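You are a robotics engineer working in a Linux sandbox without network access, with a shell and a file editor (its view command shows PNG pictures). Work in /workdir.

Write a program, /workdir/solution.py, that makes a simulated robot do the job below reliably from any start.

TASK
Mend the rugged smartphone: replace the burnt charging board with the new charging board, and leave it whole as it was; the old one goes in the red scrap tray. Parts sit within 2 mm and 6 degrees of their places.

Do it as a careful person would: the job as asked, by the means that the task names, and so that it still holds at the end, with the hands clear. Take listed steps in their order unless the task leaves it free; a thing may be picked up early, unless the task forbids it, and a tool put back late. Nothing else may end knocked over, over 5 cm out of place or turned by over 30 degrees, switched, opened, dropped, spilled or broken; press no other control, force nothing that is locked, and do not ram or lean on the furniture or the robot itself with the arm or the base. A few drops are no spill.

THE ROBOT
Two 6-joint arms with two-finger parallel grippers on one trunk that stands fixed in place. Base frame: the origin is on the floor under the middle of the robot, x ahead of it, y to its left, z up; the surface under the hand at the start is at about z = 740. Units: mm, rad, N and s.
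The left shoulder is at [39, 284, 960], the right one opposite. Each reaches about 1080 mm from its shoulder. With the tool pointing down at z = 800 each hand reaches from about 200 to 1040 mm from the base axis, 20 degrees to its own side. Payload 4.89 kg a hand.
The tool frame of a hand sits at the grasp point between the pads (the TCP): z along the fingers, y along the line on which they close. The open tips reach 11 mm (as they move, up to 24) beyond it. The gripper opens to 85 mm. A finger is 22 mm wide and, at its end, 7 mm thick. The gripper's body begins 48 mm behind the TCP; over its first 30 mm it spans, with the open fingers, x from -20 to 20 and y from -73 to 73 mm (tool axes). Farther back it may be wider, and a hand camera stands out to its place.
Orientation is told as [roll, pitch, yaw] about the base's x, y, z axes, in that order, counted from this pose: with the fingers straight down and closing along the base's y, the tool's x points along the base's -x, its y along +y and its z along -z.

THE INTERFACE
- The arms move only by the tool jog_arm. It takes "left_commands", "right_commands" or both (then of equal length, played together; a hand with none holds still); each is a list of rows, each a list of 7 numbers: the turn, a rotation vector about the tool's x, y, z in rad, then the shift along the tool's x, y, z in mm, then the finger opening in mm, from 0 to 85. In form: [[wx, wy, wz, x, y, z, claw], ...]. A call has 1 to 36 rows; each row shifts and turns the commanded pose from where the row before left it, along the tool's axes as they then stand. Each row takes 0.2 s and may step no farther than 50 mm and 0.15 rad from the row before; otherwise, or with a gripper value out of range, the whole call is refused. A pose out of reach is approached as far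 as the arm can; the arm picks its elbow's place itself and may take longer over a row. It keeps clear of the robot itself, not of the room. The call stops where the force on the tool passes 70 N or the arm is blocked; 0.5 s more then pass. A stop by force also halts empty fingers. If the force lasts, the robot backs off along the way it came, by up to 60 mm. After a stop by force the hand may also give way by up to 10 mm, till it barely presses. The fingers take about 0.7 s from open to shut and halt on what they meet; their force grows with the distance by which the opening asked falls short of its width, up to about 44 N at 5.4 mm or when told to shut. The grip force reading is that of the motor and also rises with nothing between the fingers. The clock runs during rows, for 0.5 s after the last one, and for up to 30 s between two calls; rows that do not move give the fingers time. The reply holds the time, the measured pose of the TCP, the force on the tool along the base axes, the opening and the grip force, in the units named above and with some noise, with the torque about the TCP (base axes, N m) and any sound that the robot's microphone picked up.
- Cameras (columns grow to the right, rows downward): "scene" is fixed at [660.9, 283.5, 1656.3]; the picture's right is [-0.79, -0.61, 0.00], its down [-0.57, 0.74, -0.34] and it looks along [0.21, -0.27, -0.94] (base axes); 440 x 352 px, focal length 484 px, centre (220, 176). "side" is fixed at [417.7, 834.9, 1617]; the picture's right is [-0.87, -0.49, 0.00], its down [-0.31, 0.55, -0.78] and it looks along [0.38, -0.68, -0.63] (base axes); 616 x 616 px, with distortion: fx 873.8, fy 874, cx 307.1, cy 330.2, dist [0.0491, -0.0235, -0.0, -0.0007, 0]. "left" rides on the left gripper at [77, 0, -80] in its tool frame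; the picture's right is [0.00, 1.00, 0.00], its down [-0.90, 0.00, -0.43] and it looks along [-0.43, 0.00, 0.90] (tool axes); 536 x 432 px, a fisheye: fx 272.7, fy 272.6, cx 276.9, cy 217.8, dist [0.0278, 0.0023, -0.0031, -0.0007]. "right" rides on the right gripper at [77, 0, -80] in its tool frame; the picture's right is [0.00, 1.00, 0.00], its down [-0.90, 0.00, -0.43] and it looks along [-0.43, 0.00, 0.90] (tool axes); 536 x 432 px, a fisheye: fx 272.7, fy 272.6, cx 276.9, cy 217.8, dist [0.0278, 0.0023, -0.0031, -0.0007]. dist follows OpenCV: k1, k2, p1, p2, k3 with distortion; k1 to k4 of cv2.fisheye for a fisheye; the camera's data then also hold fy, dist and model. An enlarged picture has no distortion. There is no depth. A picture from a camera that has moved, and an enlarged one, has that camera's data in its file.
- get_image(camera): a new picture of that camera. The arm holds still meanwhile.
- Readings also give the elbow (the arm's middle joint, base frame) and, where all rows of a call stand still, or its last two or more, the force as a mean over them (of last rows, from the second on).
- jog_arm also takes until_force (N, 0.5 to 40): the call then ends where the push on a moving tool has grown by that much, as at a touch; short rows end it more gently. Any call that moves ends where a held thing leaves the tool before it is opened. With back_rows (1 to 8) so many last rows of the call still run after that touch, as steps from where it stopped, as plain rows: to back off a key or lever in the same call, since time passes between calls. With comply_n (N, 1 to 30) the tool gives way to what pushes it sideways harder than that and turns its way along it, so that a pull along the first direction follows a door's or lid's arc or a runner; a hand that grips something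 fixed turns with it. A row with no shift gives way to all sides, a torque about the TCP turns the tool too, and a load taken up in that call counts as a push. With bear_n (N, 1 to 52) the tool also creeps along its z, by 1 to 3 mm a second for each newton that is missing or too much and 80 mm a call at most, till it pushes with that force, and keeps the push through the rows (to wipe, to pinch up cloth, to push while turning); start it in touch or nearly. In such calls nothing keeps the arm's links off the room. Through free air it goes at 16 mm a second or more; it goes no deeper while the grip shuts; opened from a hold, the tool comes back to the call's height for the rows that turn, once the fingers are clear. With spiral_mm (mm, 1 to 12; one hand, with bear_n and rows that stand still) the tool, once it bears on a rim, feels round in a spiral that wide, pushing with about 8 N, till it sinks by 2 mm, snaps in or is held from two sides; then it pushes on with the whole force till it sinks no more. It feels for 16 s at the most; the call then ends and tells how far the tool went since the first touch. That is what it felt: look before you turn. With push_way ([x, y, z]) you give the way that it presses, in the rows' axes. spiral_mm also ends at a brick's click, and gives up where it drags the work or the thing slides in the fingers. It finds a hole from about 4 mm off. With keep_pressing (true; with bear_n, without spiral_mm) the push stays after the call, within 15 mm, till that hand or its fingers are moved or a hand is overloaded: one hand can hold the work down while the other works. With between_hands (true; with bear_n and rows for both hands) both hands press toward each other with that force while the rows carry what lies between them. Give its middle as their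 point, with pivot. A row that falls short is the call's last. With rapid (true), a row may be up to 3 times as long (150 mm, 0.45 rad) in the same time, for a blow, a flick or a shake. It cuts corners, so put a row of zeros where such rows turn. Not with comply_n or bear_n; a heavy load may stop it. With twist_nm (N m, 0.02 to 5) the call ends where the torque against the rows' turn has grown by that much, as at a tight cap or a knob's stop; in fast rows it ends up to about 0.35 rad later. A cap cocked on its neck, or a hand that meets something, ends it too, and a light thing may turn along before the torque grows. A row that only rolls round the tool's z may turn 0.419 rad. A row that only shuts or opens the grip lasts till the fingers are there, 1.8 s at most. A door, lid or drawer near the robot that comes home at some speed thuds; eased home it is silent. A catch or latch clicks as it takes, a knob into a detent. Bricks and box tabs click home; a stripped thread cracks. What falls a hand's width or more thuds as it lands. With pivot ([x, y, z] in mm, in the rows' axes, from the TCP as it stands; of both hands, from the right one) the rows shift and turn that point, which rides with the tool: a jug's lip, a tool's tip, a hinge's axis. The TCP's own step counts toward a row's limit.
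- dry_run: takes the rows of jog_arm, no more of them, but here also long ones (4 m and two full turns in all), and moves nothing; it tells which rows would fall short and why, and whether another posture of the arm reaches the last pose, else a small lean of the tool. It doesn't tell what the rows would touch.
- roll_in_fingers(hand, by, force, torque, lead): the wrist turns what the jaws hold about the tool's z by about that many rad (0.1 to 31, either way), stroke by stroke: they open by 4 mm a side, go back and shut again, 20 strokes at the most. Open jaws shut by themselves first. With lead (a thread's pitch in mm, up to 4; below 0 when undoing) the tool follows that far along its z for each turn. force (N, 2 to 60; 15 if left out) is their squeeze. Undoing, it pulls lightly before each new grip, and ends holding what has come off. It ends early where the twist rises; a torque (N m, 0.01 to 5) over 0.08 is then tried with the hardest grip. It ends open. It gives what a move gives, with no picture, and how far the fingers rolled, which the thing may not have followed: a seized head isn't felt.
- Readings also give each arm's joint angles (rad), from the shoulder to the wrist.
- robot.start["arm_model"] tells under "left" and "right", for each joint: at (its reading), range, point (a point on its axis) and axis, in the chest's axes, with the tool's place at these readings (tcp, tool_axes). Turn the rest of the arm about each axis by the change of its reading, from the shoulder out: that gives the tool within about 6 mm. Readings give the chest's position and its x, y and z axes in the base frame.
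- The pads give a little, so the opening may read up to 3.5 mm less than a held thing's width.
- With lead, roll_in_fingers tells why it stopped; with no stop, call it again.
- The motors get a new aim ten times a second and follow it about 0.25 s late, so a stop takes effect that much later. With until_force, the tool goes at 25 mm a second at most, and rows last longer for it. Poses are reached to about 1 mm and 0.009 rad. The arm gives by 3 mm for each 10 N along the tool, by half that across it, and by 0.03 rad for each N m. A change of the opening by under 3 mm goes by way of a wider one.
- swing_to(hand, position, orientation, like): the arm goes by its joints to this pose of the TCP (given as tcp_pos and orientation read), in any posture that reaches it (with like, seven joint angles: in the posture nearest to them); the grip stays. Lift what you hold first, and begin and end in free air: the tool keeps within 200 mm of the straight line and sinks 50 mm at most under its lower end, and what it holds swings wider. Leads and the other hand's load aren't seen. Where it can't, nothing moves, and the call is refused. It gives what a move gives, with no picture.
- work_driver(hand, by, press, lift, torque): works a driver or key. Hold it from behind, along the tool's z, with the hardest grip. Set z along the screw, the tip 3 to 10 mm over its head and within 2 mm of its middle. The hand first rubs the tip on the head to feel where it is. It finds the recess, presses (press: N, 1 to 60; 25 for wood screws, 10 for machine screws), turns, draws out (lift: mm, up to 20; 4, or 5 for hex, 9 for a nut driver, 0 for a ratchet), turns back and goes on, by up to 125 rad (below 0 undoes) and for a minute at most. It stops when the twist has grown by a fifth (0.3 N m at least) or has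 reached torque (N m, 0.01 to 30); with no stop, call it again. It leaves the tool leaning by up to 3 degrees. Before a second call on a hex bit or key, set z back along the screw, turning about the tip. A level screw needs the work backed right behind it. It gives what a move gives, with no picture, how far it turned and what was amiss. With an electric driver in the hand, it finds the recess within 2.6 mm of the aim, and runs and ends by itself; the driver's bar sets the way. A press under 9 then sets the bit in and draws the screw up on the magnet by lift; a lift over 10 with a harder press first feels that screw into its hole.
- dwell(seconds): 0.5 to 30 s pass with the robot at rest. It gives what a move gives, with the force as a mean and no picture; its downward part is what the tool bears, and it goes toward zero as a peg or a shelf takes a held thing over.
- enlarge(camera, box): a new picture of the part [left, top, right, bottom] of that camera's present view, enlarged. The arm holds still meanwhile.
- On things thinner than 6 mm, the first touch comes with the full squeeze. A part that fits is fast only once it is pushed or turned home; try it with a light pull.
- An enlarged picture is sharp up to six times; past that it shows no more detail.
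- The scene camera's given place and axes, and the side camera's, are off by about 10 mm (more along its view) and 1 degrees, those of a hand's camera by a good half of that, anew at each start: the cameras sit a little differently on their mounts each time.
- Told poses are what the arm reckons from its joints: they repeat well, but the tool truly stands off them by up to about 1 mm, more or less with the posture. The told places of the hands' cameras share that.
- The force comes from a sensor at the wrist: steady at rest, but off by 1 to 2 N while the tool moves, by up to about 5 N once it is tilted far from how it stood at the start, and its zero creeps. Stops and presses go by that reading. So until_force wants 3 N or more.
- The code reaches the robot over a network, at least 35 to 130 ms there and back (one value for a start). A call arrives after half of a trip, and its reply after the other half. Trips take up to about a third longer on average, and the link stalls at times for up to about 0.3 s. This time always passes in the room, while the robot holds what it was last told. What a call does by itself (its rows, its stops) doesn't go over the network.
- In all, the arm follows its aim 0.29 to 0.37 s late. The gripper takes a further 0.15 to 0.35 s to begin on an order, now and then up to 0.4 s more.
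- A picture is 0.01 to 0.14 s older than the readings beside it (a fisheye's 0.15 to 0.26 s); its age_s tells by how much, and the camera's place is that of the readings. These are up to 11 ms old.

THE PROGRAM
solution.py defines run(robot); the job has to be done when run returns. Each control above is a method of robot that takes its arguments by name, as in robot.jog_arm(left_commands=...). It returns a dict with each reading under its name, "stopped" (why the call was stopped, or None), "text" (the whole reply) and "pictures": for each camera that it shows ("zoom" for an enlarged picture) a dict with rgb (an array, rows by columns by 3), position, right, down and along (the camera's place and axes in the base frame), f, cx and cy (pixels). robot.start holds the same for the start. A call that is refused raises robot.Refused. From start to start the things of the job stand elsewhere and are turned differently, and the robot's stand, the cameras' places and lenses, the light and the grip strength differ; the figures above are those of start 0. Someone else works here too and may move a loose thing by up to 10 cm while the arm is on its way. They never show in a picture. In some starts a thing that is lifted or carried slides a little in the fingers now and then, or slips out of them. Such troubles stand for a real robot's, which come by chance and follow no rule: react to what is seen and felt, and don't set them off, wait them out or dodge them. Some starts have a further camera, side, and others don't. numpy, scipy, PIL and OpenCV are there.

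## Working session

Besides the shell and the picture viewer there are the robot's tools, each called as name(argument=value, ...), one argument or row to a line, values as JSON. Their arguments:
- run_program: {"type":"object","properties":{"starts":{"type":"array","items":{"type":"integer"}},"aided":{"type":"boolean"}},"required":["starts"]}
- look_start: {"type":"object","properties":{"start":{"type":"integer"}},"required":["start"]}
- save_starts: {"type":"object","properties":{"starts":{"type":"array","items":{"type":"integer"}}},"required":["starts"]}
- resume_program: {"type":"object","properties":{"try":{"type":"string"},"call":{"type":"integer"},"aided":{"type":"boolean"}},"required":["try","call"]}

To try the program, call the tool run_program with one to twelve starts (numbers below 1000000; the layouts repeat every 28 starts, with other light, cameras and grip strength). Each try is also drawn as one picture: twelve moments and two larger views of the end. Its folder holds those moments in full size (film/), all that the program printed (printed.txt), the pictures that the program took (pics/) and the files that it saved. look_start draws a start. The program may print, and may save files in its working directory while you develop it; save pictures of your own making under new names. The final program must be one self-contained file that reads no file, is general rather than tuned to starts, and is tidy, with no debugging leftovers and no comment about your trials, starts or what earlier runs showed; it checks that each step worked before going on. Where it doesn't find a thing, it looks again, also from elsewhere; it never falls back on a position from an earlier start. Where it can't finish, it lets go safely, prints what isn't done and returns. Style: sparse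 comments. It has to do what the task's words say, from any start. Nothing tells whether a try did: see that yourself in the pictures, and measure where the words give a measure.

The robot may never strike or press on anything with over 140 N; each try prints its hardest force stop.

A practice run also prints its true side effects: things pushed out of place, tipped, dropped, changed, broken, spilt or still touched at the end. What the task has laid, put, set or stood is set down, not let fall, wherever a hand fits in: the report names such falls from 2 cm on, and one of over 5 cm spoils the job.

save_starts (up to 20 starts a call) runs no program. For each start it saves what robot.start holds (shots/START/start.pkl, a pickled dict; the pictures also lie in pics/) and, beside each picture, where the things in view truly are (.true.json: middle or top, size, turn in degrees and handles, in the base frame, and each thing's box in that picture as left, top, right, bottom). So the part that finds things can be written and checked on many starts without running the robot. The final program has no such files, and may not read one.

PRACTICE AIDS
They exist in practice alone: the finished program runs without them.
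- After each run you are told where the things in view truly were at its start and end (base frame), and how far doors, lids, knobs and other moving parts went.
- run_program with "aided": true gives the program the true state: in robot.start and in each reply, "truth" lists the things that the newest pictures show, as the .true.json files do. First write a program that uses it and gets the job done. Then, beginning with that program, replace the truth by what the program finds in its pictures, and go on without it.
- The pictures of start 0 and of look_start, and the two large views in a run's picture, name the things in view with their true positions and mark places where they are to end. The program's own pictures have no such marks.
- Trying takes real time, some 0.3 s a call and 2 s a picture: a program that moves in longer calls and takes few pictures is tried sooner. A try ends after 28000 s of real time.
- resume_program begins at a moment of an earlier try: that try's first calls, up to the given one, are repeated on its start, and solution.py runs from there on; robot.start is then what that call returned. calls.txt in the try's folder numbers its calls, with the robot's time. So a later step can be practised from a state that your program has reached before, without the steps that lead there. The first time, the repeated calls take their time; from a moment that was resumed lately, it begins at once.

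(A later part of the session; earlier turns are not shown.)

```bash
cd /workdir; ls; ls dev; wc dev/p?.py
```

```text
dev
pics
runs
shots
solution.py
start0
tmp
a1.py
base.py
c1.py
c2.py
col.py
ds.py
dump.py
e1.py
e2.py
e3.py
kin.py
m.py
mont.py
p0.py
p1.py
p2.py
p3.py
show3.py
t0.py
t1.py
t2.py
t3.py
t4.py
t5.py
t6.py
t7.py
v0.py
   53   147  1090 dev/p0.py
  270  1840 13382 dev/p1.py
  185  1351  9616 dev/p2.py
  468  3399 27958 dev/p3.py
  976  6737 52046 total
```

```bash
cd /workdir; cat dev/p0.py dev/p1.py
```

```text
import itertools
import math
from collections import namedtuple

import cv2
import numpy as np
from scipy.ndimage import gaussian_filter1d, maximum_filter
from scipy.optimize import least_squares
from scipy.spatial.transform import Rotation

inv, norm, rad = np.linalg.inv, np.linalg.norm, math.radians
DOWN = np.diag([-1.0, 1.0, -1.0, 1.0])


# Poses are 4 x 4 matrices, in mm.

def shift(x=0.0, y=0.0, z=0.0):
    T = np.eye(4)
    T[:3, 3] = x, y, z
    return T


def turn(x=0.0, y=0.0, z=0.0):
    T = np.eye(4)
    T[:3, :3] = cv2.Rodrigues(np.array([x, y, z], float))[0]
    return T


def spin(T):
    return Rotation.from_matrix(T[:3, :3]).as_rotvec()


def heading(T):
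    return np.arctan2(-T[..., 0, 1], T[..., 1, 1])


def tilt(T):
    return np.arccos(np.clip(T[..., 2, 2], -1, 1))


def apply(T, points):
    return points @ T[:3, :3].T + T[:3, 3]


def apart(A, B):
    return norm(A[:3, 3] - B[:3, 3])


def tip(opening):
    """How far the finger tips reach beyond the TCP."""
    return np.interp(opening, [0, 15, 30, 45, 60, 85], [24.2, 24.5, 23.6, 21.9, 19.0, 11.1])


# Colour cues: each rises by about 1 across the edge of a surface of its colour.

def ramp(v, low, high):
    return np.clip((v - low) / (high - low), 0, 1)


def colour(hue, spread, saturation):
    def cue(rgb):
        h, s, v = np.moveaxis(cv2.cvtColor(rgb, cv2.COLOR_RGB2HSV), -1, 0)
        off = np.abs((h - hue + 180) % 360 - 180)
        return ramp(off, 1.6 * spread, spread) * ramp(s, *saturation) * ramp(v, 6, 16)
    return cue


def light(rgb):
    return np.log(rgb.mean(-1) + 4) * 1.4


def dark(rgb):
    return -light(rgb)


def pale(rgb):
    return 0.5 * light(rgb) - ramp(np.ptp(rgb, axis=-1) / (rgb.max(-1) + 10), 0.18, 0.45)


def against(cue):
    return lambda rgb: -cue(rgb)


def green(rgb):
    return 1.2 * ramp((rgb @ np.float32([-1, 2, -1])) / (rgb[..., 1] + 10), 0.08, 0.42)


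def blue(rgb):
    return 1.2 * ramp((rgb[..., 2] - rgb[..., 1]) / (rgb[..., 2] + 8), 0.12, 0.48)


orange, red = colour(26, 12, (0.27, 0.65)), colour(2, 9, (0.3, 0.6))
mat = colour(207, 12, (0.15, 0.25))

Solid = namedtuple('Solid', 'cue points flat size')


def solid(cue, length, width, radius, z, top=None, x=0.0, y=0.0):
    """A rounded box from z to top; without top, a mark that shows from above only."""
    a = np.radians(np.arange(4)[:, None] * 90 + np.linspace(0, 90, 6))
    sx, sy = np.array([[1, -1, -1, 1], [1, 1, -1, -1]])[..., None]
    ring = np.c_[(x + sx * (length / 2 - radius) + radius * np.cos(a)).ravel(),
                 (y + sy * (width / 2 - radius) + radius * np.sin(a)).ravel()]
    levels = [z] if top is None else [z, top]
    return Solid(cue, np.vstack([np.c_[ring, np.full(len(ring), h)] for h in levels]), top is None, min(length, width))


def rim(points, image, count):
    """Evenly spaced points on the outline of a convex body's image, with the outward normals there."""
    a = cv2.convexHull(image.astype(np.float32), returnPoints=False)[:, 0]
    b = np.roll(a, -1)
    side = image[b] - image[a]
    ends = np.r_[0, np.cumsum(norm(points[b] - points[a], axis=1) * 1e-6 + norm(side, axis=1))]
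    s = (np.arange(count) + 0.5) * ends[-1] / count
    k = np.searchsorted(ends, s) - 1
    t = ((s - ends[k]) / (ends[k + 1] - ends[k]))[:, None]
    n = side[k] @ [[0, -1], [1, 0]] / (norm(side[k], axis=1)[:, None] + 1e-9)
    n *= np.sign(((image[a[k]] - image.mean(0)) * n).sum(1))[:, None]
    return points[a[k]] * (1 - t) + points[b[k]] * t, n


class View:
    """A picture of a hand camera. mount takes the camera's told pose to its true one, in the tool frame."""

    def __init__(self, picture, tool, opening, mount):
        self.rgb = picture['rgb'].astype(np.float32)
        self.tool, self.opening = tool, opening
        u, _, vt = np.linalg.svd(np.array([picture['right'], picture['down'], picture['along']], float).T)
        self.told = shift(*picture['position'])
        self.told[:3, :3] = u @ vt
        self.correct(mount)
        self.f = np.array([picture['f'], picture.get('fy', picture['f'])])
        self.centre = np.array([picture['cx'], picture['cy']]) - 0.5
        self.dist = picture['dist'] if picture.get('model') == 'fisheye' else None

    def correct(self, mount):
        self.pose = self.tool @ mount @ inv(self.tool) @ self.told

    def project(self, points):
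        v = (points - self.pose[:3, 3]) @ self.pose[:3, :3]
        if self.dist is None:
            return self.centre + self.f * v[..., :2] / np.maximum(v[..., 2:], 1)
        r = norm(v[..., :2], axis=-1) + 1e-9
        a = np.arctan2(r, v[..., 2])
        return self.centre + self.f * v[..., :2] * (a * np.polyval([*self.dist[::-1], 1], a * a) / r)[..., None]

    def sample(self, uv):
        m = uv.reshape(-1, uv.shape[-2], 2).astype(np.float32)
        return cv2.remap(self.rgb, m, None, cv2.INTER_LINEAR, borderMode=cv2.BORDER_REPLICATE).reshape(*uv.shape[:-1], 3)

    def shows(self, points):
        """Which points are in the picture and not behind the gripper."""
        uv = self.project(points)
        seen = np.all((uv > 3) & (uv < np.array(self.rgb.shape[1::-1]) - 4), -1)
        eye = apply(inv(self.tool), self.pose[:3, 3])
        ray = apply(inv(self.tool), points) - eye + 1e-9
        gap, end = self.opening / 2, tip(self.opening)
        boxes = [((-11.3, gap + 0.7, end - 38), (11.3, gap + 8, end)), ((-8, gap + 6, end - 50), (8, gap + 17, end - 10)),
                 ((-20, 0.7 * gap + 2, -48), (20, 73, end - 50)), ((-20, 0, -120), (20, 73, -48))]
        for box, side in itertools.product(boxes, (1, -1)):
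            a, b = [(np.array(corner) * [1, side, 1] - eye) / ray for corner in box]
            seen &= np.minimum(a, b).max(-1) >= np.minimum(np.maximum(a, b).min(-1), 1)
        return seen


def outlines(view, model, pose):
    """For each body of the model: the points of its outline that should show, and their normals in the picture."""
    eye, hulls = apply(inv(pose), view.pose[:3, 3]), []
    for body in model[::-1]:
        if body.flat and eye[2] < 0.25 * norm(eye):
            continue
        image = view.project(apply(pose, body.points))
        points, n = rim(body.points, image, int(np.clip(norm(np.ptp(body.points, axis=0)) * 2, 16, 110)))
        seen = view.shows(apply(pose, points))
        for hull in hulls:
            seen &= [cv2.pointPolygonTest(hull, uv, True) < -2 for uv in view.project(apply(pose, points)).tolist()]
        hulls.append(cv2.convexHull(image.astype(np.float32)))
        if seen.any():
            yield body.cue, points[seen], n[seen]


class Edge:
    """The picture across an outline, up to reach (mm) to either side of where the pose puts it."""

    def __init__(self, view, pose, cue, points, n, reach):
        self.view, self.points = view, points
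        self.uv = view.project(apply(pose, points))
        scale = view.f[0] / max(30, (pose[:3, 3] - view.pose[:3, 3]) @ view.pose[:3, 2])
        unit = max(1.0, scale / 5)
        self.n, self.pitch = n / scale, unit / scale
        w = int(reach / self.pitch) + 5
        across = n[:, None, None] * np.arange(-w, w + 1)[:, None, None]
        along = (n @ [[0, 1], [-1, 0]])[:, None, None] * np.array([-1.5, -0.5, 0.5, 1.5])[:, None]
        self.rgb = view.sample(self.uv[:, None, None] + unit * (across + along)).mean(2)
        total, j = np.cumsum(np.pad(cue(self.rgb), ((0, 0), (1, 0))), 1), np.arange(4, 2 * w - 3)
        step = (total[:, j] - total[:, j - 3] - total[:, j + 4] + total[:, j + 1]) / 3
        self.step, self.middle = np.clip(step, 0, 0.6 + 0.1 * np.abs(step)), w - 4

    def travel(self, pose):
        return ((self.view.project(apply(pose, self.points)) - self.uv) * self.n).sum(1)

    def support(self, offsets, blur):
        step = np.pad(gaussian_filter1d(self.step, blur / self.pitch, axis=1), ((0, 0), (1, 1)))
        index = np.clip(np.round(offsets / self.pitch).astype(int) + self.middle + 1, 0, step.shape[1] - 1)
        return step[np.arange(len(step)), index].sum(-1)

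    def offsets(self):
        """How far out the edge runs at each point, in mm; NaN where none shows."""
        row, j = np.arange(len(self.step)), np.arange(self.rgb.shape[1]) - 4
        at = (self.step - 0.15 * (j[4:-4] / self.middle - 1) ** 2).argmax(1)
        contrast = self.rgb[row, at + 1] - self.rgb[row, at + 7]
        slope = -(gaussian_filter1d(self.rgb, 0.8, axis=1, order=1) * contrast[:, None]).sum(2)
        k = np.where(np.abs(j - at[:, None]) <= 2, slope, -1e9).argmax(1)
        left, peak, right = (slope[row, k + d] for d in (-1, 0, 1))
        fine = np.clip(0.5 * (right - left) / np.maximum(2 * peak - left - right, 1e-6), -0.7, 0.7)
        return np.where(self.step[row, at] > 0.28, (j[k] + fine - self.middle) * self.pitch, np.nan)


Fit = namedtuple('Fit', 'pose share score')


def fit(model, views, pose, freedom, reach=4.0, axes=np.eye(4)):
    """Lays the model's outlines on the pictures' edges and tells what share of them match.

    freedom holds the expected errors of the pose along and about the given axes, in mm and rad."""
    def moved(x):
        d = axes[:3, :3] @ (x * freedom).reshape(2, 3).T
        return shift(*(pose[:3, 3] + d[:, 0])) @ turn(*d[:, 1]) @ shift(*-pose[:3, 3]) @ pose

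    x, rng = np.zeros(6), np.random.default_rng(0)
    for span in (reach, reach / 2, 1.0, 0.8)[reach <= 2:]:
        T = moved(x)
        edges = [Edge(view, T, *line, span) for view in views for line in outlines(view, model, T)]
        if not edges:
            return Fit(pose, 0.0, -99.0)
        slopes = [np.stack([edge.travel(moved(x + 1e-3 * e)) * 1e3 for e in np.eye(6)]) for edge in edges]
        J, step = np.hstack(slopes).T, np.zeros(6)
        if span > 1:
            spread = inv(np.linalg.cholesky(J.T @ J / len(J) / (span / 2.5) ** 2 + np.eye(6) / 2))
            best = np.zeros((1, 6))
            for size in (1, 0.5, 0.25, 0.12):
                tries = np.vstack([best, np.repeat(best, 360 // len(best), 0) + size * rng.normal(size=(360, 6)) @ spread])
                worth = sum(edge.support(tries @ slope, size * span / 8) for edge, slope in zip(edges, slopes))
                best = tries[np.argsort(0.3 * ((x + tries) ** 2).sum(1) - worth)[:12]]
            x = x + best[0]
            continue
        offsets = np.nan_to_num(np.concatenate([edge.offsets() for edge in edges]), nan=99)
        for width in np.geomspace(span, span / 2.5, 6):
            w = (1 + ((J @ step - offsets) / width) ** 2) ** -2 / 0.3 ** 2
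            step = np.linalg.solve(J.T @ (J * w[:, None]) + np.eye(6), J.T @ (w * offsets) - x)
        x = x + step
    miss = np.abs(J @ step - offsets) / np.concatenate([[max(0.4, 1.3 * e.pitch)] * len(e.uv) for e in edges])
    count = max(len(miss), 20)
    return Fit(moved(x), np.sum(miss < 1) / count, np.sum(np.maximum(1 - miss ** 2, 0)) - 0.35 * count - 0.5 * x @ x)


def plan_view(views, cue, corner, size, pitch, z):
    """The cue as it would look from straight above if all lay at height z; NaN where nothing shows."""
    x, y = np.meshgrid(*(corner[k] + pitch * np.arange(size[k]) for k in (0, 1)), indexing='ij')
    points = np.dstack([x, y, np.full_like(x, z)])
    seen = [view.shows(points) for view in views]
    with np.errstate(invalid='ignore'):
        return sum(cue(view.sample(view.project(points))) * s for view, s in zip(views, seen)) / sum(seen)


def search(model, views, middle, span, heights, period, count=4):
    """Likely level poses of the model within span of the middle, the best first."""
    radius = max(norm(body.points[:, :2], axis=1).max() for body in model)
    slack = [min(body.size / 4, radius / 10 + 1) for body in model]
    pitch = float(np.clip(0.8 * min(slack), 0.9, 4))
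    pad = int((radius + max(slack)) / pitch) + 2
    inner = (2 * np.broadcast_to(span, 2) / pitch).astype(int) + 1
    corner = np.array(middle[:2]) - span - pad * pitch
    level = np.mean([body.points[:, 2].mean() for body in model])
    best, choice, options = np.full(inner, -9.0), np.zeros(inner, int), []
    for z in heights:
        maps = {cue: plan_view(views, cue, corner, inner + 2 * pad, pitch, z + level).astype(np.float32)
                for cue in {body.cue for body in model}}
        for yaw in np.linspace(0, period, math.ceil(period * radius / 2 / pitch), endpoint=False):
            score, probes = np.zeros(inner, np.float32), 0
            for body, d in zip(model, slack):
                points = apply(turn(z=yaw), body.points)[:, :2]
                points, n = rim(points, points, 12 if body.size < 8 else 20)
                for a, b in zip(*((np.round((points + k * n) / pitch)).astype(int) + pad for k in (-d, d))):
                    a, b = (maps[body.cue][i:i + inner[0], j:j + inner[1]] for i, j in (a, b))
                    score += np.fmin(np.fmax(a - b, -0.1), 0.7)
                    probes += 1
            score /= 0.7 * probes
            choice[score > best] = len(options)
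            best = np.maximum(best, score)
            options.append(shift(z=z) @ turn(z=yaw))
    peaks = np.argwhere((best == maximum_filter(best, int(12 / pitch) + 1)) & (best > 0.2))
    poses = []
    for peak in sorted(peaks, key=lambda p: -best[tuple(p)]):
        pose = shift(*(corner + (peak + pad) * pitch)) @ options[choice[tuple(peak)]]
        if len(poses) < count and all(norm(pose[:2, 3] - other[:2, 3]) > 8 for other, _ in poses):
            poses.append((pose, best[tuple(peak)]))
    return poses


def calibrate(views, model, apparent, pose):
    """The camera's mount and the model's level pose, from the poses at which it appears in the views."""
    sights = []
    for view, seen in zip(views, apparent):
        for body in model:
            own = fit([body], [view], seen, (2, 2, 0, 0, 0, 0), 2)
            if own.share > 0.5:
                centre = body.points.mean(0)
                sights.append((view, centre, view.project(apply(own.pose, centre))))

    def unpack(x):
        return shift(*x[:3]) @ turn(*x[3:6]), shift(*x[6:8]) @ pose @ turn(z=x[8])

    def misses(x):
        mount, T = unpack(x)
        for view in views:
            view.correct(mount)
        return np.r_[np.ravel([view.project(apply(T, centre)) - uv for view, centre, uv in sights]), x[:3] / 30, x[3:6] / 0.05]

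    x = least_squares(misses, np.zeros(9), x_scale=[1, 1, 1, 0.01, 0.01, 0.01, 1, 1, 0.01]).x
    return *unpack(x), np.sqrt(np.mean(misses(x) ** 2)) if len(sights) >= 11 else math.inf
```

```bash
cd /workdir; cat dev/p2.py
```

```text
# The things. Each frame lies under the middle of its thing, with x toward the phone's camera end.

Box = namedtuple('Box', 'length width low top x y', defaults=(0.0, 0.0))
Grasp = namedtuple('Grasp', 'pose width worth')
Place = namedtuple('Place', 'base pose slack ways')
PLAY = 6.0
CORNERS = [(1, -1), (1, 1), (-1, -1), (-1, 1)]
POSTS = [(60.2 * i, 23.2 * j) for i, j in CORNERS]
HOLES = [60, 20, -20, -60]


def grid(box, pitch):
    spans = (box.x - box.length / 2, box.length), (box.y - box.width / 2, box.width), (box.low, box.top - box.low)
    return np.array(list(itertools.product(*(a + np.linspace(0, d, math.ceil(d / pitch) + 1) for a, d in spans))))


def usual(x, z, lean, width):
    """A grasp across y with the fingers' near lower corner at (x, z)."""
    return Grasp(shift(x, 0, z) @ turn(y=-lean) @ DOWN @ shift(-11, 0, -tip(width)), width, 1.0)


class Thing:
    """model is what the camera sees of it, boxes what the fingers meet, turns its symmetry about z."""

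    def __init__(self, name, model, boxes, turns=1, need=0.6, grasps=(), latches=False, loose=False):
        self.name, self.model, self.boxes, self.need = name, model, boxes, need
        self.twins = [turn(z=2 * math.pi * k / turns) for k in range(turns)]
        self.grasps, self.latches, self.loose = list(grasps), latches, loose
        self.points = np.vstack([grid(box, 4) for box in boxes])
        self.radius = norm(self.points[:, :2], axis=1).max()
        self.pose = self.seat = self.spare = None
        self.latched = False

    def twin(self, pose, like):
        """Of the poses that look the same, the one nearest to another."""
        return max((pose @ T for T in self.twins), key=lambda T: np.trace(T[:3, :3].T @ like[:3, :3]))

    def any_grasps(self):
        """All ways to take one of its boxes between the fingers, whatever lies around it."""
        found = []
        frames = [turn(z=k * math.pi / 2) for k in range(4)] + [turn(x=k * math.pi / 2) for k in (1, -1)]
        offsets = np.array(list(itertools.product(np.arange(-18, 19, 1.5), np.arange(-10, 10.1, 1))))
        clouds = [grid(box, 1.5) for box in self.boxes]
        for frame, cloud in itertools.product(frames, clouds):
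            centre = shift(*cloud.mean(0)) @ frame
            local = [apply(inv(centre), c) for c in clouds]
            width = np.ptp(apply(inv(centre), cloud)[:, 1])
            if not 3 < width < 75 or np.ptp(cloud[:, 0]) < 5:
                continue
            flank = np.unique(np.vstack([c[np.abs(np.abs(c[:, 1]) - width / 2) < 0.1] for c in local]) * [1, 0, 1], axis=0)
            beyond = np.unique(np.vstack([c[np.abs(c[:, 1]) > width / 2 + 0.3] for c in local]) * [1, 0, 1], axis=0)
            for lean in np.radians(np.arange(0, 360, 9)):
                R = turn(y=-lean) @ DOWN

                def covered(points, margin):
                    p = apply(inv(R), points)
                    return np.sum((np.abs(p[:, 0] - offsets[:, :1]) < 11 + margin) & (p[:, 2] < offsets[:, 1:] + margin), 1)

                area = covered(flank, -0.8) / len(flank) * np.prod(np.ptp(flank, axis=0)[::2])
                for k in np.flatnonzero((area > 5) & (covered(beyond, 0.7) == 0)):
                    x, z = offsets[k]
                    worth = math.sqrt(min(area[k], 40) / 40) - 0.008 * abs(x) - 0.15 * (width > 40)
                    found.append(Grasp(centre @ R @ shift(x, 0, z - tip(width)), width, worth))
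        return found


def make_guard(k):
    leaning = [usual(-11 + 6 * min(1, a / 0.4), 1 - 0.5 * min(1, a / 0.4), a, 15) for a in np.radians(np.arange(0, 37, 2))]
    return Thing(f'corner guard {k + 1}', [solid(orange, 4.4, 4.4, 2.2, -5.6, 0), solid(orange, 15, 15, 5, 0.3, 8.7)],
                 [Box(15, 6, 0, 9), Box(6, 15, 0, 9), Box(12, 12, 0, 9), Box(4, 4, -6, 0)], 4, 0.7,
                 [g._replace(pose=turn(z=i * math.pi / 2) @ g.pose) for g in leaning for i in range(4)], latches=True)


def make_board(name, model):
    return Thing(name, model, [Box(22, 26, 0, 3.5), Box(4, 9, 3.5, 5, 7.5, -5)], 1, 0.5, [usual(-2, 0, 0.3, 26)])


def make_phone():
    boxes = [Box(199, 109, 0, 14), Box(136, 62, 14, 18), Box(48, 44, 18, 25, -6), Box(2, 48, 18, 23, -31),
             Box(30, 50, 18, 24.5, 39), Box(14, 14, 24, 32, 41, 12)]
    for (i, j), post in zip(CORNERS, POSTS):
        boxes += [Box(40, 6, 14, 19, 54.5 * i, 34 * j), Box(6, 25, 14, 19, 71.5 * i, 24.5 * j),
                  Box(68, 3, 14, 29, 34 * i, 29.5 * j), Box(3, 31, 14, 29, 66.5 * i, 15.5 * j),
                  Box(8, 8, 18, 32, *post), Box(5, 6, 18, 22, -49.5 + 10.5 * i, 12 * j)]
    return Thing('phone', [solid(orange, 15, 15, 5, 32.3, 40.7, *post) for post in POSTS], boxes, 2)


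def gripper(widths):
    """Points on the outside of the gripper, in the tool frame, when it is opened for each of these widths."""
    across = np.linspace(0, 7 + PLAY / 2, 4)
    finger = np.array([(x, y, 0) for x in np.linspace(-11, 11, 9) for y in across]
                      + [(x, y, -z) for x in (-11, 11) for y in across for z in (3, 6, 9, 13, 18, 26, 38)]
                      + [(x, y, z) for x in (-7, 7) for y, z in ((13, -11), (17, -13), (32, -45))])
    finger = finger + np.c_[0 * widths, widths / 2, tip(widths)][:, None]
    body = [*itertools.product((-20, 20), (-73, 0, 73), (-48,)), *itertools.product((60, 95), (-25, 0, 25), (-68, -95))]
    return np.hstack([finger, finger * [1, -1, 1], np.broadcast_to(body, (len(widths), len(body), 3))])


class Stuck(Exception):
    """The job cannot go on."""


class Upset(Exception):
    """A move did not go as meant: the load slipped, or the arm did not get there."""


class Hand:
    def __init__(self, robot, side):
        self.robot, self.side = robot, side
        self.sound, self.holds = '', None
        self.read(robot.start)
        self.aim, self.claw = self.pose.copy(), min(85.0, self.opening)
        model = robot.start['arm_model'][side]
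        points, n, z = np.array(model['point']), np.array(model['axis'][1]), np.array(model['tool_axes'][2])
        wrist = points[6] + z * ((points[5] - points[6]) @ z)
        self.base = points[0] + robot.start['chest position']
        self.span = sum(norm(np.cross(points[b] - points[a], n)) for a, b in ((1, 3), (3, 4)))
        self.length, self.link = norm(model['tcp'] - wrist), norm(wrist - points[5])
        self.offset = (wrist - points[0]) @ n

    def read(self, reply):
        self.pose = shift(*reply[self.side + '_tcp_pos'])
        self.pose[:3, :3] = Rotation.from_euler('xyz', reply[self.side + '_orientation']).as_matrix() @ DOWN[:3, :3]
        self.opening = reply[self.side + '_opening']
        self.stopped = reply.get('stopped') or ''
        heard = ' '.join(line for line in reply.get('text', '').split('\n') if line.startswith('heard'))
        if 'snap' in heard or 'pop' in heard:
            self.sound = max(('snap', 'pop'), key=heard.rfind)

    def reaches(self, T):
        w = T[..., :3, 3] - self.length * T[..., :3, 2] - self.base
        a = np.arctan2(w[..., 1], w[..., 0]) - np.arcsin(np.clip(self.offset / norm(w[..., :2], axis=-1), -1, 1))
        n = np.stack([-np.sin(a), np.cos(a), 0 * a], -1)
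        link = np.cross(T[..., :3, 2], n)
        return norm(w - self.offset * n - self.link * link / norm(link, axis=-1, keepdims=True), axis=-1) < self.span - 10

    def play(self, rows, **options):
        self.read(self.robot.jog_arm(**{self.side + '_commands': rows}, **options))
        self.claw = rows[-1][6]
        for row in rows:
            self.aim = self.aim @ shift(*row[3:6]) @ turn(*row[:3])
        off = inv(self.aim) @ self.pose
        if self.stopped or options or norm(off[:3, 3]) > 2.5 or norm(spin(off)) > 0.02:
            self.aim = self.pose.copy()
        if self.holds is not None and abs(self.opening - self.holds) > 2:
            raise Upset
        return not self.stopped

    def move(self, *goals, step=45.0, claw=None, rest=0, **options):
        claw = float(self.claw if claw is None else claw)
        rows, T = [], self.aim
        for goal in goals:
            w, d = spin(inv(T) @ goal), goal[:3, 3] - T[:3, 3]
            n = max(1, math.ceil(norm(d) / step), math.ceil(norm(w) / 0.14))
            for i in range(n):
                rows.append([float(v) for v in (*w / n, *(T @ turn(*w * i / n))[:3, :3].T @ d / n, claw)])
            T = goal
        rows += [[0.0] * 6 + [claw]] * rest
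        return all(self.play(rows[i:i + 36], **options) for i in range(0, len(rows), 36))

    def grip(self, claw):
        self.holds = None
        self.play([[0.0] * 6 + [float(claw)]])

    def rise(self, height, **options):
        return self.move(shift(z=height) @ self.aim, **options)

    def feel(self, z, force=3):
        """Straight down to a touch that is expected at height z."""
        steps = [shift(z=z + d - self.pose[2, 3]) @ self.aim for d in range(3, -5, -1) if z + d < self.pose[2, 3]]
        return not self.move(*steps or [self.aim], step=2.5, until_force=force)

    def centre(self, goal):
        """The arm lands up to 1 mm off, so it steps aside and comes back until it stands true."""
        for k in range(10):
            miss, twist = goal[:3, 3] - self.pose[:3, 3], spin(goal @ inv(self.pose))
            if norm(miss[:2]) < 0.3 + 0.03 * k and norm(twist) < 0.007 + 0.001 * k:
                return
            if norm(miss) > 5:
                raise Upset
            T = turn(*twist * (abs(twist) > 0.0045)) @ self.aim
            T[:3, 3] = self.aim[:3, 3] + 0.7 * miss
            self.move(shift(2 * math.cos(2.4 * k), 2 * math.sin(2.4 * k), 2) @ T, T)
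```

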